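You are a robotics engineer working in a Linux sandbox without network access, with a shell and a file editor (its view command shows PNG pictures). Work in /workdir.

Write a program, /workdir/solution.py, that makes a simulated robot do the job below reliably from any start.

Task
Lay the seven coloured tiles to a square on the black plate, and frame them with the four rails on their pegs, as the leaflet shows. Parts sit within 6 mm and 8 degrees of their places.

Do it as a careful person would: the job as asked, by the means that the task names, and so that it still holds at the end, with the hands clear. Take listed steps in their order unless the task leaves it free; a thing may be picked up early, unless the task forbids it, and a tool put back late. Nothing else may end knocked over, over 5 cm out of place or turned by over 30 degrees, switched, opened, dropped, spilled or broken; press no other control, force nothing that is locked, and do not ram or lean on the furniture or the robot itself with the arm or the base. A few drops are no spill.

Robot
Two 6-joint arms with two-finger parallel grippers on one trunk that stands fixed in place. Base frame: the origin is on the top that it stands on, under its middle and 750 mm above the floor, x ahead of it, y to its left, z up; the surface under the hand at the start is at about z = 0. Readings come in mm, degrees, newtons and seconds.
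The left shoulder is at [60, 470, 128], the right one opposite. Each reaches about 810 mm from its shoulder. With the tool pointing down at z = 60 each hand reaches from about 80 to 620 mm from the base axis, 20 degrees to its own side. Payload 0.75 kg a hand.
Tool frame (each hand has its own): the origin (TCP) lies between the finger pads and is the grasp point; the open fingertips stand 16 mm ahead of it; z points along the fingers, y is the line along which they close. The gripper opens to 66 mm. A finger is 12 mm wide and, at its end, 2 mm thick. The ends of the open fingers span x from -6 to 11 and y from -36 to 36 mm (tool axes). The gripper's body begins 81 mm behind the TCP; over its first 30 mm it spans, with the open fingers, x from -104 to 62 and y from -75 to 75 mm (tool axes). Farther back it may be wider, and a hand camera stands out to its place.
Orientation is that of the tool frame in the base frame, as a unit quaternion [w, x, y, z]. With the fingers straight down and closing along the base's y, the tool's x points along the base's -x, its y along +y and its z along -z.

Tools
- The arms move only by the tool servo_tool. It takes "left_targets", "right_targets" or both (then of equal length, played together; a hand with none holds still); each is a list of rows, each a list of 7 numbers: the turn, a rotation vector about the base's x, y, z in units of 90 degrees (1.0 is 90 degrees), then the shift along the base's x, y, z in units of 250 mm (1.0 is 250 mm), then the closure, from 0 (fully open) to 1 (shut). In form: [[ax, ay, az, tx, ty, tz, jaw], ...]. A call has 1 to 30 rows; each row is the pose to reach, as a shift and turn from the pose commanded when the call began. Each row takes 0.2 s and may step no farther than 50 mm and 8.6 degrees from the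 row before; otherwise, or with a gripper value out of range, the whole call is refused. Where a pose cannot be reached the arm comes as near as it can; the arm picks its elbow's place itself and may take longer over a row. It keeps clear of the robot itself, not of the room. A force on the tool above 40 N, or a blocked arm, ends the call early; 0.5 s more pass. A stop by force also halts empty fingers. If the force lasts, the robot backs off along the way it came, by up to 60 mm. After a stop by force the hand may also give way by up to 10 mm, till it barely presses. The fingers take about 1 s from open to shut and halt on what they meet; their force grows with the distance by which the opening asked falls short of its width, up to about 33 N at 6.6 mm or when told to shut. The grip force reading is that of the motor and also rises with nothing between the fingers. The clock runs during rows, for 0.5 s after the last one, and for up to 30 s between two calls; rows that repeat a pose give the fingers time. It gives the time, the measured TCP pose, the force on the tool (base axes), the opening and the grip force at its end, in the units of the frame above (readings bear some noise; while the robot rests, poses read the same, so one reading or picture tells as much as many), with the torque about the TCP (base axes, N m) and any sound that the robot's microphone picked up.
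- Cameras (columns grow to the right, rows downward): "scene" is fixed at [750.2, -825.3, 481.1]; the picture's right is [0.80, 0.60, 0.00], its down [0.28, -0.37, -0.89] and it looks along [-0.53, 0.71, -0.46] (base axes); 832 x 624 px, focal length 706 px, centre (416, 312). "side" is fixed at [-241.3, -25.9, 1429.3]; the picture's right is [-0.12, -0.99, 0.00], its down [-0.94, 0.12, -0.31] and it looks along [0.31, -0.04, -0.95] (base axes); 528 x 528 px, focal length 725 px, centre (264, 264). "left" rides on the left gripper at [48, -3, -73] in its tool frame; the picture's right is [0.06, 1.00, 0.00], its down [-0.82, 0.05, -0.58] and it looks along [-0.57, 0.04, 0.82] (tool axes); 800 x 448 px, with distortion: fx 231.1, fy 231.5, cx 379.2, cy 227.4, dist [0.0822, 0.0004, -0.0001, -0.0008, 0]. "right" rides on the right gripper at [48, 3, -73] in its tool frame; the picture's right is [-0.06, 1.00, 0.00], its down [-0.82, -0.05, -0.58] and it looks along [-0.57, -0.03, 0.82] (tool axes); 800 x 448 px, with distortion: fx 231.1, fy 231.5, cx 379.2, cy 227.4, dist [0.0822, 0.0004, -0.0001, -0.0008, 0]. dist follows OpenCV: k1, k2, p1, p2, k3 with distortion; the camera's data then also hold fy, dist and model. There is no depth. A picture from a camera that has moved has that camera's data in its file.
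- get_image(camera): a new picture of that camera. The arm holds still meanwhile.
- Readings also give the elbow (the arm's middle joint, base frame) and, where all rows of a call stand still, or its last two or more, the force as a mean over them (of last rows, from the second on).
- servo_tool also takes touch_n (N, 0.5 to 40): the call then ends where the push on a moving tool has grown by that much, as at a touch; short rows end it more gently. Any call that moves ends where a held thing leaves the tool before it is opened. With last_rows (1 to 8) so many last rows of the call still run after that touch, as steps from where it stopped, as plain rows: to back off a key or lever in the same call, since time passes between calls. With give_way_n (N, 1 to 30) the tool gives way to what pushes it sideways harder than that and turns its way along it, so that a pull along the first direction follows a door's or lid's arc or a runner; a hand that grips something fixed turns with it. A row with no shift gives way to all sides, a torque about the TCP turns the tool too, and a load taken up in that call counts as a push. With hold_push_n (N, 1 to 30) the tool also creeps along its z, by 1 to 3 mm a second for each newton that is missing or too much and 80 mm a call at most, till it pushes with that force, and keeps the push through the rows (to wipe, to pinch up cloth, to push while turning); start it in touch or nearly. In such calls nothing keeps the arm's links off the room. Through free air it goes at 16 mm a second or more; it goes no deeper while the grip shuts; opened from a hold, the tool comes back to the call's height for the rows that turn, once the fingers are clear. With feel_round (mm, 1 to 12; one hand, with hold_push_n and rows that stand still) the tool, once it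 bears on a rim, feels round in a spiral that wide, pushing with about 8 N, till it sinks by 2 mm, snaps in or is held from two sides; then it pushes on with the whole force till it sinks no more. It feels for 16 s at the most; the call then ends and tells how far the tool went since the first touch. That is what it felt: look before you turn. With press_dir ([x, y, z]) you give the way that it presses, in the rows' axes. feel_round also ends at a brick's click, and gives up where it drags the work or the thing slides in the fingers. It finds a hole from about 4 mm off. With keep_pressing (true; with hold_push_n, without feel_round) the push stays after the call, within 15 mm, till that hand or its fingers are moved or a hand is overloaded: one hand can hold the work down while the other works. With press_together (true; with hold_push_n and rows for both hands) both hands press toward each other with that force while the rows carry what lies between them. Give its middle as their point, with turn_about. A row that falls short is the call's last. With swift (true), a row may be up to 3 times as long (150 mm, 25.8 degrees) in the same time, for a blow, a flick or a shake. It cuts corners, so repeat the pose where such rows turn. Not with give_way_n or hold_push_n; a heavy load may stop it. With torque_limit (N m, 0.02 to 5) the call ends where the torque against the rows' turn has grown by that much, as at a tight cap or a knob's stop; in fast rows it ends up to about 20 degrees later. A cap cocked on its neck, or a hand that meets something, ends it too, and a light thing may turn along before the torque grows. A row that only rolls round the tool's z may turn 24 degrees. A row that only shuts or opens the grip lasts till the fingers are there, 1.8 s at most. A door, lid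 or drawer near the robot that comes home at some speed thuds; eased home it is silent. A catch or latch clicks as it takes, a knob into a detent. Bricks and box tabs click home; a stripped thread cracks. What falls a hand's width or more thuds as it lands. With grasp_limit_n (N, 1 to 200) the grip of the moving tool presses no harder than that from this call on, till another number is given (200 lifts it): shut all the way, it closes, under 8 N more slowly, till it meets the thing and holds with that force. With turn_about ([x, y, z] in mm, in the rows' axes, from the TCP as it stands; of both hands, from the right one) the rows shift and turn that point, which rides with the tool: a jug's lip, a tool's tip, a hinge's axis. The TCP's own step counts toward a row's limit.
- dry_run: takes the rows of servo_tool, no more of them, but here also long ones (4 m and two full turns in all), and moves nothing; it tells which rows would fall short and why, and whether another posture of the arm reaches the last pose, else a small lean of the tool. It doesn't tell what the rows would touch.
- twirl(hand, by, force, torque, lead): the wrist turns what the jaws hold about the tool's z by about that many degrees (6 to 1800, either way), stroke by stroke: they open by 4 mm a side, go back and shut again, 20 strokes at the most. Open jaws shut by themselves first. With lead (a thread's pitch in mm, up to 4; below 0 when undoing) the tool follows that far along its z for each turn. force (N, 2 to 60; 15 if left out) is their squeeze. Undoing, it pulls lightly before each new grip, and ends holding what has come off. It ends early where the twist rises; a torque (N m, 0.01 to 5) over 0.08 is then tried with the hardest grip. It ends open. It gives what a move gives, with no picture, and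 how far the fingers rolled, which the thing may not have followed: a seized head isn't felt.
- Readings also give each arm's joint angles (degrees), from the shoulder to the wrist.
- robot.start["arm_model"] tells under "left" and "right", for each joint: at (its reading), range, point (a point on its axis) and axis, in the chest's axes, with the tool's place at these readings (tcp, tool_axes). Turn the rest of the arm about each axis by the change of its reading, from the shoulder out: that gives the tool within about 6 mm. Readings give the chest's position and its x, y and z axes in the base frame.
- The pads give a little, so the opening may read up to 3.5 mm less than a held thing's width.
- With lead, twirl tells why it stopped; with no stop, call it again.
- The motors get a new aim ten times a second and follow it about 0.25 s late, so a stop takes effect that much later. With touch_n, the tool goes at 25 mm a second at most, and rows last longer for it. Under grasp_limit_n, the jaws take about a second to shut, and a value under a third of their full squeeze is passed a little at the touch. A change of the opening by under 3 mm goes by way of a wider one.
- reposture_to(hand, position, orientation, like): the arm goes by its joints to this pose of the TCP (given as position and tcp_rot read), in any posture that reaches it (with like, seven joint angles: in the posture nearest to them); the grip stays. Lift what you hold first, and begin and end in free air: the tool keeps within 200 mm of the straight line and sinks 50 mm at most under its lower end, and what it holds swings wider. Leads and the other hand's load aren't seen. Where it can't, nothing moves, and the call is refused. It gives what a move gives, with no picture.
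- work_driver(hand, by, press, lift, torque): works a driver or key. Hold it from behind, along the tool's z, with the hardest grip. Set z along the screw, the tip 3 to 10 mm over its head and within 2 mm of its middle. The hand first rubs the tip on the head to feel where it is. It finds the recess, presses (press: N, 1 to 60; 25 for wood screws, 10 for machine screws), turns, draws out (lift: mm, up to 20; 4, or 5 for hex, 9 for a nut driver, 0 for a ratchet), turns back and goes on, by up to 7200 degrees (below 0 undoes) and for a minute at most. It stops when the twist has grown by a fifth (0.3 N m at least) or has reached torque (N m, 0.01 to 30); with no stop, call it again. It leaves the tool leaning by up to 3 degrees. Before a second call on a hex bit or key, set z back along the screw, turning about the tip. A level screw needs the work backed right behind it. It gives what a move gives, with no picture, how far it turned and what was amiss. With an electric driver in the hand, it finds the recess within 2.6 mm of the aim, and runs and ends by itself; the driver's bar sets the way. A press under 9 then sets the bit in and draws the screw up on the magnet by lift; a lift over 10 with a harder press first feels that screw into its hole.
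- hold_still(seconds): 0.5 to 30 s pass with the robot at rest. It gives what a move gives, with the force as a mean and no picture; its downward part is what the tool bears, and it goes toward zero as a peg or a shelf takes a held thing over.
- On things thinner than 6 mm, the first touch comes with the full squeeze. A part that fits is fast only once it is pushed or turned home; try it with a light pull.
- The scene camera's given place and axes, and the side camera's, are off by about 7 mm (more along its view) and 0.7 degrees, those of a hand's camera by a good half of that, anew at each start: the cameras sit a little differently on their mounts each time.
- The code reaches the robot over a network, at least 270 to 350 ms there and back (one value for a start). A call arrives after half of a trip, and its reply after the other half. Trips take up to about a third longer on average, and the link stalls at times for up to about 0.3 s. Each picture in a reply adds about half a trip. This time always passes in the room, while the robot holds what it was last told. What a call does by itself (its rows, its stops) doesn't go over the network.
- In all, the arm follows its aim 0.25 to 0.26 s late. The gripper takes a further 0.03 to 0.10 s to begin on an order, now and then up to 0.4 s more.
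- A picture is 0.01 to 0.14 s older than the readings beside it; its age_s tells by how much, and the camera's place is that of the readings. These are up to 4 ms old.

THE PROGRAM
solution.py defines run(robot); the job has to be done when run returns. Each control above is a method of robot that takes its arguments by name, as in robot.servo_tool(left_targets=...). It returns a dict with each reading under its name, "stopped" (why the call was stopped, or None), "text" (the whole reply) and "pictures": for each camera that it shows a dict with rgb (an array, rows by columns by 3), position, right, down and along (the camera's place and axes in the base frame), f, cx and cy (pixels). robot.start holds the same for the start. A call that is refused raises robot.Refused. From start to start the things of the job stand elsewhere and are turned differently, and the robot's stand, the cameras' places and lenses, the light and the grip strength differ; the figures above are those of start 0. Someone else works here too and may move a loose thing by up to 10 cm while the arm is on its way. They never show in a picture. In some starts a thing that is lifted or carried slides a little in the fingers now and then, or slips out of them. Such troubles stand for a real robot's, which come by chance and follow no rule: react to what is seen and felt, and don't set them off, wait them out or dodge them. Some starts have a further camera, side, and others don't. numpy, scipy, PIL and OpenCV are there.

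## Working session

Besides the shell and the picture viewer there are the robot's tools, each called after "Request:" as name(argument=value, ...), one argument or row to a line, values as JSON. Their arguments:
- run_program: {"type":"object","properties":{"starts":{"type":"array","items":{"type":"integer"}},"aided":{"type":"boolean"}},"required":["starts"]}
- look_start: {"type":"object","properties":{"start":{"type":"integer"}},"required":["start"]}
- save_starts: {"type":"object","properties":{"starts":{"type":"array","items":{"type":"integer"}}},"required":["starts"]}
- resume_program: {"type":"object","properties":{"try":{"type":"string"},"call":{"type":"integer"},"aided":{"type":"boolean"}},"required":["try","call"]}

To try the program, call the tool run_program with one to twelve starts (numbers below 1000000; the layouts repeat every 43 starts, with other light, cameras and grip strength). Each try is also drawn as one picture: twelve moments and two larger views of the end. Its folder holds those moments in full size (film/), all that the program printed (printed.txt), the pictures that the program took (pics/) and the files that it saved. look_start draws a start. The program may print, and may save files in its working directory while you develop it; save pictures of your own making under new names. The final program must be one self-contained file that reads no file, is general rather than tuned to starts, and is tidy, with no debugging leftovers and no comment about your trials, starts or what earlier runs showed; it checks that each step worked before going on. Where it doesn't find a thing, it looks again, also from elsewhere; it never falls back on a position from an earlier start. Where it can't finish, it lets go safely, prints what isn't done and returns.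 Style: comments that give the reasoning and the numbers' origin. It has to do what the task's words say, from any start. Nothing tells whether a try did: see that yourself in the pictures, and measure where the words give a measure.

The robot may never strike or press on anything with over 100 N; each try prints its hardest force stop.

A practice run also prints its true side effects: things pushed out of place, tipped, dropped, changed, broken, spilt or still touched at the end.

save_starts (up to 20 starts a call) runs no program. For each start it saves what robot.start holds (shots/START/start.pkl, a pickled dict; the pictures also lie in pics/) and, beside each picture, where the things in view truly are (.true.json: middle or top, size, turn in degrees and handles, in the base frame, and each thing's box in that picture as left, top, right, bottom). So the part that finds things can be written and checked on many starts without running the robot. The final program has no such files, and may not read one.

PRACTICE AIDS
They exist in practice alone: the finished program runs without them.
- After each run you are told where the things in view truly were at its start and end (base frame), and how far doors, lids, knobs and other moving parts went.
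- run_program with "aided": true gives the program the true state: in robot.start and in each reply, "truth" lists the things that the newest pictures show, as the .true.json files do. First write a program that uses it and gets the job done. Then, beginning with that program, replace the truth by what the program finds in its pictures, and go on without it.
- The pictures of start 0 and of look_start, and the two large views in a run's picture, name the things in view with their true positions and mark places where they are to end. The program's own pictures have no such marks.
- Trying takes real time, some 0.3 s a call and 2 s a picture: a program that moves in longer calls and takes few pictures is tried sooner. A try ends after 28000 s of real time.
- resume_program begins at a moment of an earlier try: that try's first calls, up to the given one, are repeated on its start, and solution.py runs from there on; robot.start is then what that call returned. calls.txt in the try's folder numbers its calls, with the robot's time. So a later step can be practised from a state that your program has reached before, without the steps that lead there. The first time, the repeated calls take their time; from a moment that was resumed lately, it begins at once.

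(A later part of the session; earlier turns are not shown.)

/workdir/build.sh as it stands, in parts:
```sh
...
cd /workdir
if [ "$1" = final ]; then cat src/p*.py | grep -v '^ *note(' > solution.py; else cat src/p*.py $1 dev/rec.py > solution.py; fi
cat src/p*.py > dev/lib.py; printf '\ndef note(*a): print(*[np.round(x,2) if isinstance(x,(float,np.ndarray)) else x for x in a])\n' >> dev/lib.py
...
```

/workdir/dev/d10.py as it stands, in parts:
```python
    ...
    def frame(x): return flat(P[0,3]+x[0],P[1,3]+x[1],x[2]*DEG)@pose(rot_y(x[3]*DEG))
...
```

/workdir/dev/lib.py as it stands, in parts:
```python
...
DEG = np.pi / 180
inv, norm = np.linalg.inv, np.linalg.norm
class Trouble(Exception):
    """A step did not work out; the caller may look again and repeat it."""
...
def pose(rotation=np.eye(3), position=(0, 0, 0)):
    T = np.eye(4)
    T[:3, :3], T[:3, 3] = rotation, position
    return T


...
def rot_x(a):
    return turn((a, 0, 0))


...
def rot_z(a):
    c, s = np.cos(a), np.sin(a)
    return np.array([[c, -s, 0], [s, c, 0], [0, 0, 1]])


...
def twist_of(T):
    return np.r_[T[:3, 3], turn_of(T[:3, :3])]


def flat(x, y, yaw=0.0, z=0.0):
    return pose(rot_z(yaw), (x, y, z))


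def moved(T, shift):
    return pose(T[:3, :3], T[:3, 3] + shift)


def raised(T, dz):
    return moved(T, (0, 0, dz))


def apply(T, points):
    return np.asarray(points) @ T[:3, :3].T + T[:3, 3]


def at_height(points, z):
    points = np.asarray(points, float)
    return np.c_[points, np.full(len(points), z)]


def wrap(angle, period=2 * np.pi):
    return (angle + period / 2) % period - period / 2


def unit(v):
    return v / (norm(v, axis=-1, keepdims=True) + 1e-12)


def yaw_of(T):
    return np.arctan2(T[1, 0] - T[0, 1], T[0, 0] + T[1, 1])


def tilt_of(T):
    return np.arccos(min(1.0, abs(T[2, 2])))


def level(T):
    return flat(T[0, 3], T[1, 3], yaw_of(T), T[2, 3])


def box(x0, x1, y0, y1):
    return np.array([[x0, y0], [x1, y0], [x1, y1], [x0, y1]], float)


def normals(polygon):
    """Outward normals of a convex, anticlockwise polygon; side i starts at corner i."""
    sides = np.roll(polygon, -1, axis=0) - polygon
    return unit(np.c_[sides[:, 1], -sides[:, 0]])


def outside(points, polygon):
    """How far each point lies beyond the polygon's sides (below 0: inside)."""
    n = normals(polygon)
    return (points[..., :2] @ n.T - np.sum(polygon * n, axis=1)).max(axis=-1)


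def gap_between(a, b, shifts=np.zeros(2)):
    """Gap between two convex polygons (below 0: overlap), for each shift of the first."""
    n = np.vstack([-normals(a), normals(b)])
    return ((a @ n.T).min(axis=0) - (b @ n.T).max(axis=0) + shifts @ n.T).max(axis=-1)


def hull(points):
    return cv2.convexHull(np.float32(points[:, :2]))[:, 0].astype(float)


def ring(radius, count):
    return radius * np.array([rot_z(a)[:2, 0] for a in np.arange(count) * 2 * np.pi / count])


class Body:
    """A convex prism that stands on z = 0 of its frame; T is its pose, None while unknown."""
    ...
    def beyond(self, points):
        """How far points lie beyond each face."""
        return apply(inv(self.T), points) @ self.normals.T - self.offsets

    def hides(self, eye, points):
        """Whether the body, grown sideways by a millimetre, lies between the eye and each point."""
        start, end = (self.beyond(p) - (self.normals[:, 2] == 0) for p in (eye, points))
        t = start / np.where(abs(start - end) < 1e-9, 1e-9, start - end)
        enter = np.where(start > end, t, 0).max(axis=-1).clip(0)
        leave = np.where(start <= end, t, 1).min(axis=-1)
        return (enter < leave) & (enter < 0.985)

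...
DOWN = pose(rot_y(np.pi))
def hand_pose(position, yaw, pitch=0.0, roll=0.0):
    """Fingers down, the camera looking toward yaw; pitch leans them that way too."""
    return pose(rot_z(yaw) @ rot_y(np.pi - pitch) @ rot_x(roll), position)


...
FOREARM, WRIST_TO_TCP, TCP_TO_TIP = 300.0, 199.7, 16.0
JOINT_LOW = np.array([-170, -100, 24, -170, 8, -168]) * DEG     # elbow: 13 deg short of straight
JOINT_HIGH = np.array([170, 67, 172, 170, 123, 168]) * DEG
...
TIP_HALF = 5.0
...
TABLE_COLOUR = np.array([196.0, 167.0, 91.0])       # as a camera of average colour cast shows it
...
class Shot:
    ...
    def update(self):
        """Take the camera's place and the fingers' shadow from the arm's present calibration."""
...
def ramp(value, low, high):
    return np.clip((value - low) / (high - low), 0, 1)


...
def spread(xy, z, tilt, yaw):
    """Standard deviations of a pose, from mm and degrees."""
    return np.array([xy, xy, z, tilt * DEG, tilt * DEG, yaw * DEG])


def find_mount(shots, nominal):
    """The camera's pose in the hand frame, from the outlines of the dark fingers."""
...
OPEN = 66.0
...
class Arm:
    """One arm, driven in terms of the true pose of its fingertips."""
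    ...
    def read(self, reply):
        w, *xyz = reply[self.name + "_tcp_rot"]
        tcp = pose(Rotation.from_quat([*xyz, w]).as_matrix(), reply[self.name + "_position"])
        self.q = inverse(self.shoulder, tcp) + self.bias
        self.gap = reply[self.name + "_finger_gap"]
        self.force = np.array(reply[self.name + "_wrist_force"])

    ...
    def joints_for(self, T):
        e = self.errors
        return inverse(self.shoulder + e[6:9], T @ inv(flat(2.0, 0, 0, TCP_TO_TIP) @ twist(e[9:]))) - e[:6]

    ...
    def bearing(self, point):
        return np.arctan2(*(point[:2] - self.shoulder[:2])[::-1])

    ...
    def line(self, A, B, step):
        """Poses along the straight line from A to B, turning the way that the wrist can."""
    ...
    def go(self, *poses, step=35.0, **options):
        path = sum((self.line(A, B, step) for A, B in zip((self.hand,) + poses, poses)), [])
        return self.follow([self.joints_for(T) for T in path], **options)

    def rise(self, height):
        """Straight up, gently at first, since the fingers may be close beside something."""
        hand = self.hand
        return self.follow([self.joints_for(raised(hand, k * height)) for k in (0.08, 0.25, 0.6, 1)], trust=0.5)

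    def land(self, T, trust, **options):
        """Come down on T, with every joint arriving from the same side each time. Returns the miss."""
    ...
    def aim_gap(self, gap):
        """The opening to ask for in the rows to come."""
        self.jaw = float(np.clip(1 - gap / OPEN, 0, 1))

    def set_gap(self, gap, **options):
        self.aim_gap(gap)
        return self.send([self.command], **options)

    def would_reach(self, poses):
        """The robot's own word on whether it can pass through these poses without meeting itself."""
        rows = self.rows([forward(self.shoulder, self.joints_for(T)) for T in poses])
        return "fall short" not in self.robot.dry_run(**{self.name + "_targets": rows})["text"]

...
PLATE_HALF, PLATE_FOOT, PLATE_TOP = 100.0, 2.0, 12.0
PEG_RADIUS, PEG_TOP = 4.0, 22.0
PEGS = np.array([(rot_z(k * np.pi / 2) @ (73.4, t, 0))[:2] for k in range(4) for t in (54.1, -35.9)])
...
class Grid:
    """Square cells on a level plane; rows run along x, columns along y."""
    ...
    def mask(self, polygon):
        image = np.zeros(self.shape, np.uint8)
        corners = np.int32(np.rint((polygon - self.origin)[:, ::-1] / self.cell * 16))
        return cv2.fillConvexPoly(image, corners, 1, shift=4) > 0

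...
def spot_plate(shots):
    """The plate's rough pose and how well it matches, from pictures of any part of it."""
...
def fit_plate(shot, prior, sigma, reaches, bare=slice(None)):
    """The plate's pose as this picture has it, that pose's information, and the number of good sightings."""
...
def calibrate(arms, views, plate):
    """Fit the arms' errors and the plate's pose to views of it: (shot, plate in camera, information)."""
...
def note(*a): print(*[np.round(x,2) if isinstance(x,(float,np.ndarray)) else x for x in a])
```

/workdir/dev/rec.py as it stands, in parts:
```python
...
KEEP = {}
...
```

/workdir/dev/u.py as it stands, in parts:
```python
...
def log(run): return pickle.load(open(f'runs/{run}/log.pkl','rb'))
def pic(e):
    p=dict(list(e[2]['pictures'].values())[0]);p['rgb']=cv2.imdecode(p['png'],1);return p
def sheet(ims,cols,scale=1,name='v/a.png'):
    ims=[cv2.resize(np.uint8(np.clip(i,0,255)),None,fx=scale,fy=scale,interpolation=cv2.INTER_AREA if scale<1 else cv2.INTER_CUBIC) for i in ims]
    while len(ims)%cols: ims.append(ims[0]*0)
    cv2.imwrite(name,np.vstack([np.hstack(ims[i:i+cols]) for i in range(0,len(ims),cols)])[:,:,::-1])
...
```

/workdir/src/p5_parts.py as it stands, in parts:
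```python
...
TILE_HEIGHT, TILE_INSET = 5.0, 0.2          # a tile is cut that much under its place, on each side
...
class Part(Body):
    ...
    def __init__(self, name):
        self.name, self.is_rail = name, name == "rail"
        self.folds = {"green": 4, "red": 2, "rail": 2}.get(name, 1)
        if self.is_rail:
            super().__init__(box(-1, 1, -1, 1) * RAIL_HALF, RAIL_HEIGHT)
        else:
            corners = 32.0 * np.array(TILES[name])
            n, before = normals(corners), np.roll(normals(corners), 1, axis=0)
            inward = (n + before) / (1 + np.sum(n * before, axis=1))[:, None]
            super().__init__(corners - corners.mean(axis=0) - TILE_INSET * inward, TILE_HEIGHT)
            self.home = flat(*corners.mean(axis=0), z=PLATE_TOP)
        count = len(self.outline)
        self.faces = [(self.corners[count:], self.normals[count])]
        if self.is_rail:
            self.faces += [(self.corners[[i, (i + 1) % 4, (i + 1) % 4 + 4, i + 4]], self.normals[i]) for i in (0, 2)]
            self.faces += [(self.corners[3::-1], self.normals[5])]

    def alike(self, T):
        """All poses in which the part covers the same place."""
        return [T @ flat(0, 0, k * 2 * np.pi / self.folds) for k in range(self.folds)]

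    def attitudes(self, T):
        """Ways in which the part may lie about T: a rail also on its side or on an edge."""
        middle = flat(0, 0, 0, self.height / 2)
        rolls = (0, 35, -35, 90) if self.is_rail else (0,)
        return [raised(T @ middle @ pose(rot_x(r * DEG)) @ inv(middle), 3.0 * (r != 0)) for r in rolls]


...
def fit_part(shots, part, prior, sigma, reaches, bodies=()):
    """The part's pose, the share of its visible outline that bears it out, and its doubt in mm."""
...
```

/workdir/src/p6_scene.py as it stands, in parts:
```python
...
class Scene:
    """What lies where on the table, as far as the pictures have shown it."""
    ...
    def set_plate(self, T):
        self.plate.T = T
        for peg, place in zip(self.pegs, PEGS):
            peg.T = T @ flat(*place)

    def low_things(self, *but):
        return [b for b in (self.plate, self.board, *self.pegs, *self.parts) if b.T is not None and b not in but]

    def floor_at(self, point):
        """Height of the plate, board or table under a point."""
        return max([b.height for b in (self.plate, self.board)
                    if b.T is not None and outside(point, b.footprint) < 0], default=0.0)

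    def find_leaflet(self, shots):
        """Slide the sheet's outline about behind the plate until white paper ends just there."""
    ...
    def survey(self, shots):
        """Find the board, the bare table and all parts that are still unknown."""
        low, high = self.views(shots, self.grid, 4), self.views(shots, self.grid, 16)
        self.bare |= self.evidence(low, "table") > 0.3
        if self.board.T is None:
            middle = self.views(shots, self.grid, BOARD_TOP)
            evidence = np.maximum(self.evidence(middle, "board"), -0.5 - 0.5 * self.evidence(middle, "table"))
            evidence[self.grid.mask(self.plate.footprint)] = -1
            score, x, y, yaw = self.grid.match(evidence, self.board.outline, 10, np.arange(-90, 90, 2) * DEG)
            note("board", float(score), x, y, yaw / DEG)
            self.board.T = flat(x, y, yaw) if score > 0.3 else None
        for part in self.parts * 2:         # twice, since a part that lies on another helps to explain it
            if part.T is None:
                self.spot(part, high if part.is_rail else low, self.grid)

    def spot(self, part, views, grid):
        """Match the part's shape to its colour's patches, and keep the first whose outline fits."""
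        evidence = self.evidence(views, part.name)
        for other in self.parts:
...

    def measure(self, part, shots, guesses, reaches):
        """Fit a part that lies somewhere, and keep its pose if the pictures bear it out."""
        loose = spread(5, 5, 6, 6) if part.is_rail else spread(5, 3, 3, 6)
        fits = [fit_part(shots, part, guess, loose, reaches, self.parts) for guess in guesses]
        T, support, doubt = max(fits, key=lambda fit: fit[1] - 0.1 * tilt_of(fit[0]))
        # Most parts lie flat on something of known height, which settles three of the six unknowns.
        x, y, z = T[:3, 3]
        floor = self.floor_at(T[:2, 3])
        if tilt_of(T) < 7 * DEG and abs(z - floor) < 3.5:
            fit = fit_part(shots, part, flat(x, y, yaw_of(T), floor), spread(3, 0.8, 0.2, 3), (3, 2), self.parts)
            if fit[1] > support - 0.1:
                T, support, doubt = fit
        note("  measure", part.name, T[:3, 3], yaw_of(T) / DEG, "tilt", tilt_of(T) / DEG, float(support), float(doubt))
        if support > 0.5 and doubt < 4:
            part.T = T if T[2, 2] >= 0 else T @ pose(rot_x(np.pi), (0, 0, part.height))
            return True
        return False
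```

```bash
cd /workdir && python3 - <<'EOF'
p='src/p6_scene.py';s=open(p).read()
a=s.index('    def measure(')
s=s[:a]+'''    def props(self, part, T):
        """Whether the part, at T, rests on the edge of something or on another part."""
        footprint, middle = hull(apply(T, part.corners)), apply(T, (0, 0, part.height / 2))
        for body in self.low_things(part, *self.pegs):
            if gap_between(footprint, body.footprint) < -1.5:
                if body.middle[2] < middle[2] if body in self.parts else outside(middle, body.footprint) > -3:
                    return True
        return False

    def measure(self, part, shots, guesses, reaches):
        """Fit a part that lies somewhere, and keep its pose if the pictures bear it out."""
        loose = spread(5, 5, 6, 6) if part.is_rail else spread(5, 3, 3, 6)
        fits = [fit_part(shots, part, guess, loose, reaches, self.parts) for guess in guesses]
        T, support, doubt = max(fits, key=lambda fit: fit[1] - 0.1 * tilt_of(fit[0]))
        if T[2, 2] < 0:
            T = T @ pose(rot_x(np.pi), (0, 0, part.height))
        # Most parts lie flat on something of known height, which settles three of the six unknowns.
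        if tilt_of(T) < 15 * DEG and not self.props(part, T):
            guess = flat(T[0, 3], T[1, 3], yaw_of(T), self.floor_at(T[:2, 3]))
            fit = fit_part(shots, part, guess, spread(3, 0.7, 0.2, 3), (4, 2), self.parts)
            if fit[1] > support - 0.15:
                T, support, doubt = fit
        note("  measure", part.name, T[:3, 3], yaw_of(T) / DEG, "tilt", tilt_of(T) / DEG, float(support), float(doubt))
        if support > 0.5 and doubt < 4:
            part.T = T
            return True
        return False

    def lying_on(self, part):
        """The parts that overlap this one from above."""
        return [other for other in self.parts if other is not part and other.T is not None
                and other.middle[2] > part.middle[2] + 1 and gap_between(part.footprint, other.footprint) < -1.5]

    def refit_plate(self, shot, nominal):
        """Follow the half millimetre by which the plate seems to move from one posture to the next."""
        heads = apply(self.plate.T, at_height(PEGS, PEG_TOP - 1))
        bare = np.ones(len(PEGS), bool)
        for part in self.parts:
            if part.T is not None:
                for offset in at_height(ring(PEG_RADIUS + 2, 4), 0):
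                    bare &= ~part.hides(shot.camera[:3, 3], heads + offset)
        T, _, count = fit_plate(shot, nominal, spread(0.8, 0.6, 0.15, 0.25), (4, 2), bare)
        note("  plate", twist_of(inv(nominal) @ T) / [1, 1, 1, DEG, DEG, DEG], count)
        for part in self.parts:
            if part.laid:
                part.T = T @ inv(self.plate.T) @ part.T
        self.set_plate(T)

    def free_places(self, part, yaw):
        """Poses in which the part would lie flat on the table, board or plate, with room for fingers."""
        points = self.grid.points[::5, ::5].reshape(-1, 2)
        outline = part.outline @ rot_z(yaw)[:2, :2].T
        rim = np.vstack([outline, (outline + np.roll(outline, 1, axis=0)) / 2])[:, None] + points
        room = cv2.distanceTransform(np.uint8(self.bare), cv2.DIST_L2, 3) * self.grid.cell
        cells = np.int32((rim - self.grid.origin) / self.grid.cell).clip(0, np.array(self.grid.shape) - 1)
        floor = np.where(room[cells[..., 0], cells[..., 1]].min(axis=0) > 12, 0.0, np.nan)
        for body in self.low_things(part):
            near = gap_between(outline, body.footprint, points) < 14
            if body in (self.plate, self.board):
                floor[near] = np.nan
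                floor[outside(rim, body.footprint).max(axis=0) < -6] = body.height
            else:
                floor[near] = np.nan
        return [flat(x, y, yaw, z) for (x, y), z in zip(points, floor) if z >= 0]
'''
s=s.replace('''                self.spot(part, high if part.is_rail else low, self.grid)
''','''                self.spot(part, high if part.is_rail else low, self.grid)
        for part in self.parts:             # the table under and beside a part is bare once that has gone
            if part.T is not None:
                self.bare |= cv2.dilate(np.uint8(self.grid.mask(part.footprint)), np.ones((9, 9), np.uint8)) > 0
''')
open(p,'w').write(s)
p='src/p5_parts.py';s=open(p).read()
s=s.replace('''        self.folds = {''','''        self.laid = False
        self.folds = {''')
open(p,'w').write(s)
EOF
cat > src/p7_reach.py <<'EOF'


# ------------------------------------------------------- room for the hand

TRAVEL_HEIGHT = 62.0        # of the fingertips: over every part and switch, yet a short fall for a part that slips
POLE = Body(ring(36, 8), 1500, np.eye(4))


def rim_points(x0, x1, half, z):
    corners = box(x0, x1, -half, half)
    k = np.arange(0, 1, 0.1)[:, None, None]
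    return at_height((corners + k * (np.roll(corners, -1, axis=0) - corners)).reshape(-1, 2), z)


# The open fingers, and the gripper's body as the task gives it, in the hand frame.
HAND_HULL = np.vstack([rim_points(-5, 5, 35, 0), rim_points(-25, 15, 58, -50), rim_points(-104, 62, 75, -97),
                       rim_points(-104, 62, 75, -127), rim_points(-115, 62, 75, -170), rim_points(-45, 45, 45, -230)])


def finger_room(T, gaps, bodies, shifts=np.zeros(2), sides=(-1, 1)):
    """Least distance of the fingers from low things, while the opening is anywhere between the two gaps."""
    room = np.full(shifts.shape[:-1], 20.0)
    for side in sides:
        def section(h):
            outline = box(-TIP_HALF - 0.36 * h, TIP_HALF + 0.2 * h, gaps[0] / 2, gaps[1] / 2 + finger_thickness(h))
            return apply(T, at_height(outline * (1, side), -h))
        tip = section(0)
        for body in bodies:
            depth = body.top - tip[:, 2].min()
            if depth > -3 and norm(body.T[:2, 3] - T[:2, 3]) < 220:
                beside = gap_between(hull(np.vstack([tip, section(max(depth, 0))])), body.footprint, shifts)
                # Passing over a thing is as good as passing beside it, with a smaller margin.
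                room = np.minimum(room, np.maximum(beside, -3 * depth if depth < 0 else -np.inf))
    return room


def finger_thickness(height):
    return 1.6 + 0.45 * height


class Grasp:
    """A way to hold a part: the hand's pose in the part's frame, the width there, and a cost."""

    def __init__(self, hand, width, cost, fine):
        self.hand, self.width, self.cost, self.fine = hand, width, cost, fine

    @property
    def opening(self):
        return min(OPEN, self.width + 11)


def grasps_of(part):
    """Across the longest side and through the centre of area: a triangle's tip meets the other pad.

    A leaning hand reaches farther, but is not used to lay a tile in its place.
    """
    grasps = []
    lengths = norm(np.roll(part.outline, -1, axis=0) - part.outline, axis=1)
    across = normals(part.outline)[lengths > lengths.max() - 1]
    across = across[:max(1, part.folds // 2)]
    slides = {"rail": (0, 20, -20, 40, -40), "green": (0, 9, -9), "red": (0, 7, -7)}.get(part.name, (0,))
    height = 6.5 if part.is_rail else 1.0       # on a rail, the tips stay above the tiles beside it
    for n in np.vstack([across, -across]):
        extent = part.outline @ n
        along = np.array([n[1], -n[0]])
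        for slide in slides:
            for pitch in (0, 12, -12, 25, -25):
                middle = n * (extent.max() + extent.min()) / 2 + slide * along
                lowest = height + TIP_HALF * abs(np.sin(pitch * DEG))
                hand = hand_pose((*middle, lowest), np.arctan2(along[1], along[0]), pitch * DEG)
                grasps.append(Grasp(hand, np.ptp(extent), abs(slide) / 20 + abs(pitch) / 8, part.is_rail or not pitch))
    return grasps


class Planner:
    """Chooses poses and paths that the arms reach without meeting the leaflet, the trunk or themselves."""

    def __init__(self, scene):
        self.scene = scene

    def clearance(self, arm, T, load=np.zeros((0, 3))):
        """Distance of the hand, its load and the forearm from the leaflet and the trunk."""
        wrist = apply(T, (0, 0, -WRIST_TO_TCP - TCP_TO_TIP))
        forearm = wrist + np.outer((50, 100, 150), unit(arm.shoulder - wrist))
        points = apply(T, np.vstack([HAND_HULL, load]))
        return min(min(body.beyond(points).max(axis=1).min(), body.beyond(forearm).max(axis=1).min() - 45)
                   for body in (POLE, self.scene.leaflet) if body.T is not None)

    def cost(self, arm, T):
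        """How ill the pose suits the arm, with room to come down on it; infinite where it cannot."""
        if norm(T[:2, 3] - arm.shoulder[:2]) > 690 or not arm.reaches(raised(T, 55)):
            return np.inf
        q = arm.joints_for(T)
        spare = np.minimum(q - JOINT_LOW, JOINT_HIGH - q) / DEG
        clearance = self.clearance(arm, T)
        if spare.min() < 4 or clearance < 5:
            return np.inf
        return 3 * ramp(spare[2], 30, 5) + ramp(spare[5], 40, 4) + 4 * ramp(clearance, 35, 5)

    def allowed(self, arm, T):
        """Near its trunk or the arm's own foot, the robot has the last word."""
        if norm(T[:2, 3]) > 190 and norm(T[:2, 3] - arm.shoulder[:2]) > 290:
            return True
        start = hand_pose(arm.shoulder * (1, 1, 0) + (250, -200 * arm.side, 90), -40 * DEG * arm.side)
        above = raised(T, 60)
        return arm.would_reach([start] + arm.line(start, above, 150)[::-3][::-1] + [moved(T, d) for d in
                               ((4, 4, 20), (-4, -4, 10), (4, -4, 5), (-4, 4, -2))])

    def route(self, arm, A, B, load):
        """Corners of the shortest clear way from A to B, round the leaflet and the trunk."""
        def pulled(T, x):
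            return moved(T, (x - T[0, 3], 0, 0))

        def between(x, turned):
            return pose(turned[:3, :3], (x, *(A[1:3, 3] + B[1:3, 3]) / 2))

        ways = [[B]]
        for x in (180, 240, 300, 360):
            ways += [[between(x, A), B], [between(x, B), B], [pulled(A, x), B], [pulled(B, x), B],
                     [pulled(A, x), pulled(B, x), B]]
        ways.sort(key=lambda way: sum(norm(a[:3, 3] - b[:3, 3]) + 20 for a, b in zip([A] + way, way)))

        def margin(T):
            foot = norm(T[:2, 3] - arm.shoulder[:2]) - 190
            return min(self.clearance(arm, T, load), foot) if arm.joints_for(T)[2] > JOINT_LOW[2] - 3 * DEG else -50

        wanted = min(30, margin(A), margin(B)) - 2
        worst = []
        for way in ways:
            worst.append(min(margin(T) for a, b in zip([A] + way, way) for T in arm.line(a, b, 20)))
            if worst[-1] >= wanted:
                return way
        note("route", float(max(worst)), float(wanted))
        if max(worst) < min(wanted, 3) - 3:
            raise Trouble(f"no clear way for the {arm.name} hand")
        return ways[int(np.argmax(worst))]
EOF
cat > src/p8_hands.py <<'EOF'


# ------------------------------------------------------------ single actions

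class Hands:
    """Looking, picking, setting down and sliding, with one arm at a time."""

    def __init__(self, robot):
        self.arms = [Arm(robot, "left"), Arm(robot, "right")]
        self.scene = Scene()
        self.planner = Planner(self.scene)
        self.active = None              # the arm that is out over the table
        self.held = None                # the part in its fingers ...
        self.grip = None                # ... and that part's pose in the hand frame
        self.plate = None               # the plate's pose as calibrated

    def park(self):
        arm, self.active = self.active, None
        if arm:
            self.move(arm, hand_pose((270, 440 * arm.side, 210), -45 * DEG * arm.side))

    def travel(self, arm, T):
        if arm is not self.active:
            self.park()
            self.active = arm
        self.move(arm, T)

    def move(self, arm, T):
        load = apply(self.grip, self.held.corners) if self.held else np.zeros((0, 3))
        start, end = (raised(X, max(0, TRAVEL_HEIGHT - X[2, 3])) for X in (arm.hand, T))
        way = self.planner.route(arm, start, end, load)
        stopped = arm.go(*([start] if start[2, 3] > arm.hand[2, 3] + 15 else []), *way, step=40)
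        miss = arm.hand[:3, 3] - end[:3, 3]
        note("move", arm.name, T[:3, 3], yaw_of(T @ DOWN) / DEG, len(way), "miss", miss, stopped)
        if norm(miss) > 12 and not stopped:
            stopped = arm.go(end)
        if stopped or norm(arm.hand[:3, 3] - end[:3, 3]) > 25:
            raise Trouble(f"the {arm.name} hand did not get where it should: {stopped}")

    def look(self, arm):
        """A picture, from which the held part, the plate and the parts on it are measured anew."""
        shot = arm.look()
        scene = self.scene
        if self.held:
            part = self.held
            for sigma in (spread(2, 1.5, 1, 2), spread(6, 4, 8, 8)):
                T, support, doubt = fit_part([shot], part, shot.hand @ self.grip, sigma, (12, 7, 4, 2, 2))
                if support > 0.75:
                    break
            note("  held", part.name, twist_of(inv(shot.hand @ self.grip) @ T) / [1, 1, 1, DEG, DEG, DEG], float(support), float(doubt), "gap", arm.gap)
            if support < 0.4:
                raise Trouble(f"the {part.name} part is not in the hand")
            part.T, self.grip = T, inv(shot.hand) @ T
        if norm(shot.hand[:2, 3] - self.plate[:2, 3]) < 130:
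            scene.refit_plate(shot, self.plate)
            for part in scene.parts:
                if part.laid:
                    self.follow_up(shot, part)
        return shot

    def follow_up(self, shot, part):
        """Update a part that lies on the plate; what the picture does not show stays as it was."""
        guess = self.scene.plate.T @ level(inv(self.scene.plate.T) @ part.T)
        guess[2, 3] = self.scene.plate.T[2, 3] + PLATE_TOP
        T, support, doubt = fit_part([shot], part, guess, spread(1.5, 0.4, 0.3, 1.5), (6, 3, 2), self.scene.parts)
        if support > 0.6:
            part.T = T
        note("  laid", part.name, self.offset(part), float(support), float(doubt))
        return support

    def offset(self, part):
        """The part's distance from its place: away, to the left, up (mm) and turned (degrees)."""
        T = inv(self.scene.plate.T) @ part.T
        return np.r_[T[:3, 3] - part.home[:3, 3], wrap(yaw_of(T) - yaw_of(part.home), 2 * np.pi / part.folds) / DEG]

    def rehearse(self, arm, T, height):
        """Practise the descent in the air above T until the arm ends where it is asked to."""
        for trust in (0.9, 0.6, 0.5):
            miss = arm.land(raised(T, height), trust)
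            note("  rehearse", miss)
            if norm(miss) < (1.2 if trust > 0.8 else 1.8):
                break

    def descend(self, arm, T, beside, above):
        """Land on T within these tolerances; the fingers may end on something, which shows as height."""
        for _ in range(4):
            miss = arm.land(T, 0.0)
            note("  land", miss, "force", arm.force)
            if norm(miss[:2]) < beside and miss[2] < above:
                return
            self.rehearse(arm, T, 16)
        raise Trouble(f"the {arm.name} hand does not come down where it should")

    def pick(self, arm, part, grasp):
        scene = self.scene
        arm.aim_gap(OPEN)
        self.travel(arm, raised(part.T @ grasp.hand, 55))
        shots = [self.look(arm)]
        self.confirm(part, shots)
        arm.aim_gap(grasp.opening)
        arm.land(raised(part.T @ grasp.hand, 22), 1.0)
        shots = [self.look(arm)]
        self.confirm(part, shots)
        T = part.T @ grasp.hand
        self.rehearse(arm, T, 16)
        self.descend(arm, T, 1.3 if grasp.width > 60 else 2.5, 1.8)
        grip = inv(arm.hand) @ part.T
        arm.set_gap(0)
        note("  closed", arm.gap, float(grasp.width))
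        if not -5 < arm.gap - grasp.width < 2:
            arm.set_gap(grasp.opening)
            arm.rise(40)
            raise Trouble(f"the fingers did not close on the {part.name} part")
        # The closing fingers have drawn the part to their middle.
        grip[1, 3] = inv(grasp.hand)[1, 3]
        self.held, self.grip, part.laid = part, grip, False
        arm.rise(45)
        self.look(arm)

    def confirm(self, part, shots):
        """Measure a part from close by, just before it is taken."""
        before = part.T
        if not self.scene.measure(part, shots, [before] + part.attitudes(level(before)), (14, 8, 4, 2, 2)):
            part.T = None
            raise Trouble(f"the {part.name} part is no longer where it was")

    def release(self, arm, width):
        arm.set_gap(min(OPEN, width + 3))
        part, self.held = self.held, None
        part.T = arm.hand @ self.grip
        arm.rise(45)
        arm.aim_gap(OPEN)

    def set_down(self, arm, T, width):
        """Leave the held part at a free place."""
        part = self.held
        self.travel(arm, raised(T @ inv(self.grip), 45))
        self.look(arm)
        hand = T @ inv(self.grip)
        arm.land(raised(hand, 16), 1.0)
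        note("  set down", arm.land(raised(hand, 0.5), 0.0))
        self.release(arm, width + 5)
        part.T = T

    def push(self, arm, tip, direction, stroke):
        """Set the shut fingers down and open them, so that one of them pushes along direction.

        The jaws move far more exactly than the arm does. stroke(hand) gives the opening that
        brings the finger to its goal from where the hand has really come to rest.
        """
        self.travel(arm, raised(tip, 45))
        arm.aim_gap(1.0)
        arm.land(raised(tip, 20), 1.0)
        self.rehearse(arm, tip, 16)
        self.descend(arm, tip, 2.0, 1.3)
        before = arm.hand
        gap = stroke(before)
        arm.set_gap(gap)
        note("  pushed", float(gap), arm.gap, "gave", (arm.hand[:2, 3] - before[:2, 3]) @ direction, "force", arm.force)
        arm.set_gap(1.0)
        arm.rise(45)
        arm.set_gap(OPEN)
EOF
cat > src/p9_job.py <<'EOF'


# ------------------------------------------------------------------- the job

# Until the last tile is in, each waits this far from its place (away, to the left), so that
# the next one finds a gap of 2 mm or more on every side. The pegs leave 5.4 mm for that.
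WAITING = {"pink": (0.4, 3.6), "blue": (0.4, -0.4), "yellow": (-0.7, 2.8), "orange": (-2.2, 0.2),
           "red": (-4.2, 0.8), "purple": (-3.8, 3.8), "green": (-1.6, 1.6)}
SNUG = (0.4, -0.4)          # the frame is that much wider than the square, on each side
# The rails' places in the leaflet's order: far, right, left, near.
RAIL_HOMES = [flat(0, 0, k * np.pi / 2) @ flat(73.4, 9.1, np.pi / 2, PLATE_TOP) for k in (0, 3, 1, 2)]


def view_pose(target, yaw, pitch, roll, distance):
    """A hand pose that has the target in the clear part of the picture, above the fingers."""
    T = hand_pose((0, 0, 0), yaw, pitch, roll)
    return moved(T, target - apply(T, (45.0, 0, -94) + distance * np.array([-0.17, 0, 0.985])))


class Job(Hands):

    def get_to_know(self):
        """Look over the table with both hands, and calibrate them on their fingers and the plate."""
        scene, shots = self.scene, {}
        for self.active in self.arms:
            self.park()
        for arm in self.arms:
            shots[arm] = self.sweep(arm)
            self.travel(arm, hand_pose((200, 260 * arm.side, 160), -90 * DEG * arm.side, -20 * DEG))
            arm.set_gap(16)
            narrow = arm.look()
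            arm.aim_gap(OPEN)
            arm.mount = find_mount(shots[arm] + [narrow], arm.mount)
            arm.tint = np.median([shot.table / shot.table[1] for shot in shots[arm]], axis=0) \
                * TABLE_COLOUR[1] / TABLE_COLOUR
            for shot in shots[arm]:
                shot.update()
        plate, score = spot_plate([shot for arm in self.arms for shot in shots[arm][2:]])
        note("plate", plate[:2, 3], yaw_of(plate) / DEG, float(score))
        views = []
        for arm in self.arms[::-1]:
            plate = self.calibrate_arm(arm, plate, views)
        self.plate = plate
        scene.set_plate(plate)
        shots = sum(shots.values(), []) + [shot for shot, _, _ in views]
        for shot in shots:
            shot.update()
        scene.find_leaflet(shots)
        scene.survey(shots)

    def sweep(self, arm):
        """Pictures of this arm's half of the table, from well above all that stands on it."""
        shots = []
        for y, pitch in ((480, 0), (360, 0), (240, 0), (120, 0), (100, 24)):
            self.travel(arm, hand_pose((290, y * arm.side, 205 - 1.2 * pitch), -90 * DEG * arm.side, pitch * DEG))
            shots.append(arm.look())
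        return shots

    def calibrate_arm(self, arm, plate, views):
        """Add this arm's views of the plate, from many sides, and refit its errors after each."""
        toward = unit((plate[:3, 3] - arm.shoulder) * (1, 1, 0))
        own = 0
        for yaw, pitch, roll, distance in ((0, 15, 0, 290), (55, 10, 20, 260), (100, -10, 25, 230), (25, 10, 0, 190),
                                           (-55, 10, -20, 260), (-100, -10, -25, 230)):
            T = view_pose(plate[:3, 3], arm.bearing(plate[:3, 3]) + yaw * DEG, pitch * DEG, roll * DEG, distance)
            places = (moved(T, -k * toward) for k in range(0, 200, 5))
            T = next((T for T in places if self.planner.cost(arm, raised(T, -20)) < 3.5
                      and T[0, 3] < plate[0, 3] + 10), None)
            if T is None:
                continue
            self.travel(arm, T)
            shot = arm.look()
            guess, reaches = (plate, (10, 6, 3, 2)) if own >= 2 else (spot_plate([shot])[0], (24, 14, 8, 5, 3, 2))
            seen, information, count = fit_plate(shot, guess, spread(15, 15, 5, 5), reaches)
            note(arm.name, yaw, "n", count, twist_of(inv(plate) @ seen) / [1, 1, 1, DEG, DEG, DEG])
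            if count > 50:
                views.append((shot, inv(shot.camera) @ seen, information))
                plate, misses = calibrate(self.arms, views, plate)
                own += 1
        note("calibrated", arm.name, np.sqrt((misses ** 2).mean(0)), arm.errors / np.r_[[DEG] * 6, [1] * 6, [DEG] * 3])
        return plate

    def ways_to_take(self, part, T, fine=False):
        """(cost, arm, grasp) for taking the part as it lies at T, or for leaving it there."""
        others = self.scene.low_things(part)
        ways = []
        for grasp in grasps_of(part):
            if grasp.fine or not fine:
                hand = T @ grasp.hand
                costs = [(self.planner.cost(arm, hand), arm) for arm in self.arms]
                if min(cost for cost, _ in costs) < np.inf:
                    room = 9.0 if fine else finger_room(hand, (grasp.width, grasp.opening), others)
                    ways += [(cost + grasp.cost + 8 * ramp(room, 2, -3), arm, grasp) for cost, arm in costs]
        return sorted((way for way in ways if way[0] < np.inf), key=lambda way: way[0])

    def direct_ways(self, part, T, goal):
        """(cost, arm, grasp, goal) for bringing the part from T to the goal in one grasp."""
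        ways = [(cost + self.planner.cost(arm, end @ grasp.hand), arm, grasp, end)
                for cost, arm, grasp in self.ways_to_take(part, T) if grasp.fine for end in part.alike(goal)]
        return sorted((way for way in ways if way[0] < np.inf), key=lambda way: way[0])

    def fetch(self, part, goal):
        """Take the part so that it can be laid at the goal, by way of a free place if need be."""
        for _ in range(3):
            for cost, arm, grasp, end in self.direct_ways(part, part.T, goal)[:8]:
                if cost < 7 and self.planner.allowed(arm, part.T @ grasp.hand):
                    note("fetch", part.name, arm.name, float(cost), float(grasp.cost))
                    self.pick(arm, part, grasp)
                    return arm, grasp, end
            self.hand_over(part, goal)
        raise Trouble(f"no hand can bring the {part.name} part to its place")

    def hand_over(self, part, goal):
        """Move the part to a free place from which one of the hands can bring it to the goal."""
        first = next((way for way in self.ways_to_take(part, part.T)[:25]
                      if self.planner.allowed(way[1], part.T @ way[2].hand)), None)
        if first is None:
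            raise Trouble(f"no hand can take the {part.name} part")
        _, arm, grasp = first
        ends = [(self.planner.cost(taker, end @ g.hand) + g.cost, taker, g)
                for g in grasps_of(part) if g.fine for end in part.alike(goal) for taker in self.arms]
        ends = sorted(ends, key=lambda end: end[0])[:4]
        taker = ends[0][1]
        places = [T for yaw in np.arange(0, 360, 30) * DEG for T in self.scene.free_places(part, yaw)]

        def remoteness(T):
            return max(norm(T[:2, 3] - a.shoulder[:2]) for a in (arm, taker)) + 3 * max(0, 160 - norm(T[:2, 3])) \
                + 0.3 * norm(T[:2, 3] - goal[:2, 3]) + 30 * (T[2, 3] == PLATE_TOP)

        rated = [(self.planner.cost(arm, T @ grasp.hand) + remoteness(T) / 40
                  + min(cost + self.planner.cost(a, T @ g.hand) for cost, a, g in ends), T)
                 for T in sorted(places, key=remoteness)[:200]]
        for cost, T in sorted(rated, key=lambda item: item[0])[:10]:
            if cost < np.inf and self.planner.allowed(arm, T @ grasp.hand):
                note("hand over", part.name, arm.name, "at", T[:3, 3], yaw_of(T) / DEG, float(cost))
                self.pick(arm, part, grasp)
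                self.set_down(arm, T, grasp.width)
                return
        raise Trouble(f"no free place for the {part.name} part")

    def lay_rail(self, rail, home):
        scene = self.scene
        rail.home = home
        arm, grasp, end = self.fetch(rail, self.plate @ home)
        end = inv(self.plate) @ end
        entry = PEG_TOP - PLATE_TOP - 1.5           # the holes just over the pegs' bevels

        def hand(height):
            return raised(scene.plate.T @ end, height) @ inv(self.grip)

        self.travel(arm, hand(50))
        self.look(arm)
        for _ in range(4):
            arm.land(hand(entry + 14), 1.0)
            self.look(arm)
            self.rehearse(arm, hand(entry), 8)
            miss = arm.land(hand(entry), 0.0)
            note("  entry", miss, arm.force)
            arm.go(hand(-1.0), step=2.5, trust=0.0)
            height = (inv(hand(0)) @ arm.hand)[2, 3]
            note("  seat", arm.hand[:3, 3] - hand(0)[:3, 3], arm.force)
            if -height < 3:
                break
        self.release(arm, grasp.width + 2)
        rail.T, rail.laid = scene.plate.T @ end, True
        arm.set_gap(OPEN)
        self.look(arm)

    def staging(self, part, goal, width):
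        """The pose nearest to the goal at which there is room to let go of the held tile, and that room."""
        scene = self.scene
        others = scene.low_things(part, scene.plate, scene.board)
        shifts = Grid(-14, 14.1, -14, 14.1, 0.25).points
        outline = hull(apply(goal, part.corners))
        room = np.min([gap_between(outline, body.footprint, shifts) for body in others], axis=0)
        best = (np.inf,)
        # Lower is gentler; from 6 mm up the fingertips stay above the tiles round about.
        for height in (1.2, 6.0 - (inv(self.grip))[2, 3]):
            hand = raised(goal, height) @ inv(self.grip)
            fingers = finger_room(hand, (width, width + 1.5), others, shifts) + 1.0
            cost = 0.05 * norm(shifts, axis=-1) + 0.05 * height + ramp(np.minimum(room, fingers), 2.5, -7.5) ** 2 * 60
            i = np.unravel_index(cost.argmin(), cost.shape)
            if cost[i] < best[0]:
                best = (cost[i], moved(goal, (*shifts[i], height)), min(room[i], fingers[i]))
        note("  staging", best[1][:3, 3] - goal[:3, 3], "room", float(best[2]))
        return best[1:]

    def lay_tile(self, part):
        scene = self.scene
        # Pink is pushed at a slant, so it starts as far to the left as it has to stay off the rail.
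        shift = (-6.5, 10.5) if part.name == "pink" else WAITING[part.name]
        arm, grasp, end = self.fetch(part, self.plate @ moved(part.home, (*shift, 0)))
        end = inv(self.plate) @ end

        def hand():
            return self.staging(part, scene.plate.T @ end, grasp.width)[0] @ inv(self.grip)

        self.travel(arm, raised(hand(), 45))
        self.look(arm)
        arm.land(raised(hand(), 16), 1.0)
        self.look(arm)
        T = hand()
        self.rehearse(arm, T, 12)
        self.descend(arm, T, 1.3, 1.8)
        self.release(arm, grasp.width)
        part.T, part.laid = raised(part.T, PLATE_TOP - part.T[2, 3]), True
        note("  released at", self.offset(part))
        arm.set_gap(OPEN)
        self.look(arm)

    def pushes(self, goals, tolerance):
        """(need, part, side, point on it) for each push that would bring a tile nearer to its goal."""
        scene, found = self.scene, []
        for part, shift in goals.items():
            goal = min(part.alike(scene.plate.T @ moved(part.home, (*shift, 0))),
                       key=lambda G: abs(yaw_of(inv(G) @ part.T)))
            for i, n in enumerate(part.normals[:-2]):
                ends = part.corners[[i, (i + 1) % len(part.outline)]]
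                out = apply(inv(goal) @ part.T, 0.85 * ends + 0.15 * ends[::-1]) @ n - part.offsets[i]
                if out.max() > tolerance and out.mean() > 0.3 * tolerance:
                    found.append((out.max(), part, goal, i))
        return sorted(found, key=lambda item: -item[0])

    def nudge(self, part, goal, i, beyond):
        """Push side i of the tile to where it belongs, and that much beyond. False if no finger fits in."""
        scene = self.scene
        n, height = part.normals[i], 1.8
        along = np.cross((0, 0, 1), n)
        ends = part.corners[[i, (i + 1) % len(part.outline)]] @ along
        direction = -(goal[:3, :3] @ n)[:2]
        others = scene.low_things(part, scene.plate, scene.board)
        ways = []
        for slide in sorted(np.arange(-30, 31, 1.5), key=abs):
            if not ends[0] + 7 < slide < ends[1] - 7:
                continue
            point = n * part.offsets[i] + slide * along
            out = apply(inv(goal) @ part.T, point) @ n - part.offsets[i]
            back = out + 3.0 + finger_thickness(TILE_HEIGHT - height)
            for flip in (0, np.pi):
                tip = goal @ hand_pose(point + back * n + (0, 0, height), np.arctan2(along[1], along[0]) + flip)
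                gap = 2 * (out + 3.0 + beyond)
                front = int(np.sign(tip[:2, 1] @ direction))
                # The pushing finger may meet other tiles at the very end of its way, and move them too.
                room = min(finger_room(tip, (0, gap + 2), others, sides=(-front,)),
                           finger_room(tip, (0, gap - 2 * beyond - 3), others, sides=(front,)))
                if room > 1.2:
                    ways += [(self.planner.cost(arm, tip) + abs(slide) / 4 + ramp(room, 3, 1) + (arm is not self.active)
                              + abs(yaw_of(inv(tip) @ arm.hand)) / 4, arm, tip) for arm in self.arms]
        cost, arm, tip = min(ways, key=lambda way: way[0], default=(np.inf, None, None))
        if cost == np.inf:
            return False

        def stroke(hand):
            T = inv(goal) @ hand
            return 2 * (T[:3, 3] @ n - part.offsets[i] - finger_thickness(TILE_HEIGHT - max(T[2, 3], 0)) + beyond)

        note("nudge", part.name, i, arm.name, float(cost), "from", self.offset(part))
        self.push(arm, tip, direction, stroke)
        out = (inv(goal) @ part.T)[:3, 3] @ n
        part.T = moved(part.T, (*(direction * max(out, 0)), 0))
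        self.look(arm)
        return True

    def tidy(self, goals, tolerance, firm=(), rounds=5):
        """Slide laid tiles to their goals, the worst first. Firm ones end against the rails."""
        for _ in range(rounds):
            if not any(self.nudge(part, goal, i, 2.5 if part in firm else 0.2)
                       for _, part, goal, i in self.pushes(goals, tolerance)):
                break

    def nearest_rail(self, home):
        rails = [rail for rail in self.scene.rails if not rail.laid and rail.T is not None]

        def effort(rail):
            ways = self.direct_ways(rail, rail.T, self.plate @ home)
            return min(ways[0][0] if ways else 10, 10) + tilt_of(rail.T) * 20 + 20 * len(self.scene.lying_on(rail))
        return min(rails, key=effort)

    def build(self):
        tiles = self.scene.tiles
        for home in RAIL_HOMES[:2]:
            self.lay_rail(self.nearest_rail(home), home)
            keep(self)
        goals = {}
        for name, part in tiles.items():
            self.lay_tile(part)
            keep(self)
            goals[part] = WAITING[name]
            if name == "blue":
                self.tidy({part: SNUG}, 1.0, firm=[part])
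                goals[tiles["pink"]] = SNUG
            if name != "green":
                self.tidy(goals, 1.3, firm=[tiles["pink"]] if name != "pink" else [])
            keep(self)
        self.tidy(dict.fromkeys(tiles.values(), SNUG), 0.8, rounds=10)
        keep(self)
        for home in RAIL_HOMES[2:]:
            self.lay_rail(self.nearest_rail(home), home)
            keep(self)
        self.park()


def run(robot):
    job = Job(robot)
    job.get_to_know()
    keep(job)
    job.build()
EOF
cat > dev/x5.py <<'EOF'

def keep(job):
    """development: state to resume from"""
    robots = [a.robot for a in job.arms]
    for a in job.arms: a.robot = None
    def enc(o):
        if isinstance(o, (Job, Arm, Scene, Planner, Body, Grid)):
            if id(o) not in memo:
                memo[id(o)] = None; memo[id(o)] = (type(o).__name__, {k: enc(v) for k, v in o.__dict__.items()})
            return ('@', id(o))
        if isinstance(o, dict): return {'__d': [(enc(k), enc(v)) for k, v in o.items()]}
        if isinstance(o, list): return [enc(v) for v in o]
        if isinstance(o, set): return {'__s': [enc(v) for v in o]}
        if isinstance(o, np.ndarray) and o.size > 200000: return None
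        return o
    memo = {}; root = enc(job)
    KEEP.setdefault('states', {})[len(REC.log) - 1 + KEEP.get('base', 0)] = pickle.dumps((root, memo))
    for a, r in zip(job.arms, robots): a.robot = r
    note('KEPT')
def restore(data, robot):
    root, memo = pickle.loads(data)
    objs = {i: globals()[c].__new__(globals()[c]) for i, (c, _) in memo.items()}
    def dec(o):
        if isinstance(o, tuple) and len(o) == 2 and isinstance(o[0], str) and o[0] == '@': return objs[o[1]]
        if isinstance(o, dict): return {dec(k): dec(v) for k, v in o['__d']} if '__d' in o else {dec(v) for v in o['__s']}
        if isinstance(o, list): return [dec(v) for v in o]
        return o
    for i, (c, d) in memo.items(): objs[i].__dict__.update({k: dec(v) for k, v in d.items()})
    job = dec(root); job.scene.grid = Scene().grid
    for a in job.arms: a.robot = robot
    return job
EOF
sed -i "s/grep -v '^ \*note('/grep -v -E '^ *(note|keep)\\\\('/" build.sh; cat build.sh; ./build.sh dev/x5.py
```

```text
#!/bin/bash
# usage: build.sh [experiment file]  -> dev build; build.sh final -> clean build
cd /workdir
if [ "$1" = final ]; then cat src/p*.py | grep -v -E '^ *(note|keep)\(' > solution.py; else cat src/p*.py $1 dev/rec.py > solution.py; fi
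cat src/p*.py > dev/lib.py; printf '\ndef note(*a): print(*[np.round(x,2) if isinstance(x,(float,np.ndarray)) else x for x in a])\n' >> dev/lib.py
python3 -m py_compile solution.py
```

Request:
run_program(
  starts=[36],
)

```text
start 36: the program ran to its end; ended at 118 s after 64 calls; force stops 0; side effects: none; picture: runs/015_start36/film.png
truly, at the start (base frame, mm): frame rail middle [266.0, -207.0, 14.0], turned 13.0 degrees; frame rail middle [361.0, -125.0, 16.0], turned 89.0 degrees; frame rail middle [415.0, -160.0, 16.0], turned -90.0 degrees; frame rail middle [465.0, -160.0, 16.0], turned -90.0 degrees; large triangle tile middle [118.0, 287.0, 3.0], turned 32.0 degrees; large triangle tile middle [447.0, 363.0, 3.0], turned -65.0 degrees; small triangle tile middle [173.0, -157.0, 3.0], turned 155.0 degrees; small triangle tile middle [236.0, 274.0, 3.0], turned -6.0 degrees; parallelogram tile middle [199.0, -88.0, 3.0], turned -95.0 degrees; medium triangle tile middle [379.0, 229.0, 3.0], turned -99.0 degrees; square tile middle [126.0, 125.0, 3.0], turned -174.0 degrees; frame plate middle [330.0, 75.0, 11.0], turned -90.0 degrees; rail board middle [390.0, -160.0, 5.0], turned -90.0 degrees; colour reader middle [300.0, -375.0, 14.0], turned -90.0 degrees; colour reader switch middle [335.0, -417.0, 33.0], turned to -12.0 degrees (shut -12.0, open 12.0); read button middle [266.0, -417.0, 34.0], slid to -0.0 (shut 0.0, open 3.0)
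truly, at the end (base frame, mm): frame rail middle [266.0, -207.0, 14.0], turned 13.0 degrees; frame rail middle [365.0, -129.0, 16.0], turned 88.0 degrees; frame rail middle [415.0, -160.0, 16.0], turned -90.0 degrees; frame rail middle [465.0, -160.0, 16.0], turned -90.0 degrees; large triangle tile middle [118.0, 287.0, 3.0], turned 32.0 degrees; large triangle tile middle [447.0, 363.0, 3.0], turned -65.0 degrees; small triangle tile middle [173.0, -157.0, 3.0], turned 155.0 degrees; small triangle tile middle [236.0, 274.0, 3.0], turned -6.0 degrees; parallelogram tile middle [199.0, -88.0, 3.0], turned -95.0 degrees; medium triangle tile middle [379.0, 229.0, 3.0], turned -99.0 degrees; square tile middle [126.0, 125.0, 3.0], turned -174.0 degrees; rail board middle [390.0, -160.0, 5.0], turned -90.0 degrees; colour reader middle [300.0, -375.0, 14.0], turned -90.0 degrees; frame plate middle [330.0, 75.0, 11.0], turned -90.0 degrees; tangram tray middle [275.0, 525.0, 5.0], turned -90.0 degrees; wooden cube middle [415.0, 475.0, 15.0], turned -78.0 degrees
truly, parts that move: colour reader switch turns from -12 (shut) to 12 (open) degrees: -12 at the start, -12 to -12 on the way, -12 at the end; read button slides from 0 (shut) to 3 (open) mm: -0 at the start, -0 to -0 on the way, -0 at the end; timer start button slides from 0 (shut) to 3 (open) mm: -0 at the start, -0 to -0 on the way, -0 at the end; turntable switch turns from -12 (shut) to 12 (open) degrees: -12 at the start, -12 to -12 on the way, -12 at the end
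CRASH 
    self.pick(arm, part, grasp)
    ~~~~~~~~~^^^^^^^^^^^^^^^^^^
  File "solution.py", line 1244, in pick
    self.look(arm)
    ~~~~~~~~~^^^^^
  File "solution.py", line 1178, in look
    raise Trouble(f"the {part.name} part is not in the hand")
<run_path>.Trouble: the rail part is not in the hand
```

```bash
cd /workdir && grep -v -E 'measure|spot|move' runs/015_start36/notes.txt | cut -c1-170 | head -40; tail -22 runs/015_start36/notes.txt | grep -E 'measure|move' | cut -c1-170
cat > dev/show.py <<'EOF'
# usage: show.py run i j k ...  (call numbers of pictures; negative = from the end)
from u import *
L=log(sys.argv[1]);P=[i for i,e in enumerate(L) if e[0]=='get_image']
idx=[P[int(a)] if int(a)<0 else min(P,key=lambda p:abs(p-int(a))) for a in sys.argv[2:]];print(idx)
sheet([pic(L[i])['rgb'][:330,130:630] for i in idx],min(3,len(idx)),1)
EOF
python3 dev/show.py 015_start36 -3 -2 -1
```

```text
[29] plate [335.  70.] 0.0 0.93
[31] right 0 n 147 [-5.24  0.41  0.18 -0.34  1.24 -1.88]
[33] right 55 n 139 [-1.06  0.64  0.23  0.31  0.09  0.06]
[35] right 100 n 104 [ 0.01 -0.45  0.1   0.09  0.08 -0.03]
[37] right 25 n 85 [-0.09  0.38  0.55 -0.04 -0.16  0.08]
[39] right -55 n 136 [-0.17  0.07  0.37  0.01  0.11  0.02]
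[41] right -100 n 135 [ 0.2  -0.14 -0.24  0.04 -0.14  0.17]
[41] calibrated right [0.17 0.14 0.28 0.1  0.35 0.35] [-0.    0.17  0.01 -0.71 -0.93 -1.56 -0.   -0.    0.21  1.05 -0.06  0.28 -0.15 -0.09 -0.01]
[44] left 0 n 150 [-5.33  0.25  1.54  0.04 -0.83 -1.39]
[46] left 55 n 131 [ 1.13  1.79 -0.01  0.11  0.15  0.07]
[48] left 100 n 132 [ 0.34  0.16 -0.21 -0.03 -0.15  0.03]
[50] left 25 n 115 [ 0.85 -0.39  0.3   0.07 -0.09 -0.13]
[52] left -55 n 130 [ 0.74  0.35 -0.35 -0.29 -0.06  0.03]
[54] left -100 n 112 [0.19 0.51 0.04 0.09 0.19 0.08]
[54] calibrated left [0.35 0.28 0.21 0.26 0.4  0.34] [ 0.13  0.25 -0.15 -0.03  0.17 -1.87  0.27 -0.12  0.94  1.26  0.43  0.82  0.1   0.14 -0.01]
[54] leaflet [178.5  -21.8    0.01] 1912.63
[54] board 0.65 390.0 -157.5 -90.0
[54] KEPT
[54] fetch rail right 4.5 4.12
[60]   rehearse [-0.22 -0.    0.13]
[61]   land [ 0.39 -0.01 -0.07] force [0.6 1.2 3.2]
[62]   closed 17.0 18.0
[64]   held rail [-0.42  0.99 -0.15 -0.31  0.25 -0.61] 0.32 3.81 gap 0.0
[64] Traceback (most recent call last):
  File "solution.py", line 1655, in run
    _run(REC)
    ~~~~^^^^^
  File "solution.py", line 1595, in run
    job.build()
    ~~~~~~~~~^^
  File "solution.py", line 1570, in build
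    self.lay_rail(self.nearest_rail(home), home)
    ~~~~~~~~~~~~~^^^^^^^^^^^^^^^^^^^^^^^^^^^^^^^
  File "solution.py", line 1432, in lay_rail
    arm, grasp, end = self.fetch(rail, self.plate @ home)
                      ~~~~~~~~~~^^^^^^^^^^^^^^^^^^^^^^^^^
  File "solution.py", line 1396, in fetch
    self.pick(arm, part, grasp)
    ~~~~~~~~~^^^^^^^^^^^^^^^^^^
  File "solution.py", line 1244, in pick
[57, 59, 64]
```

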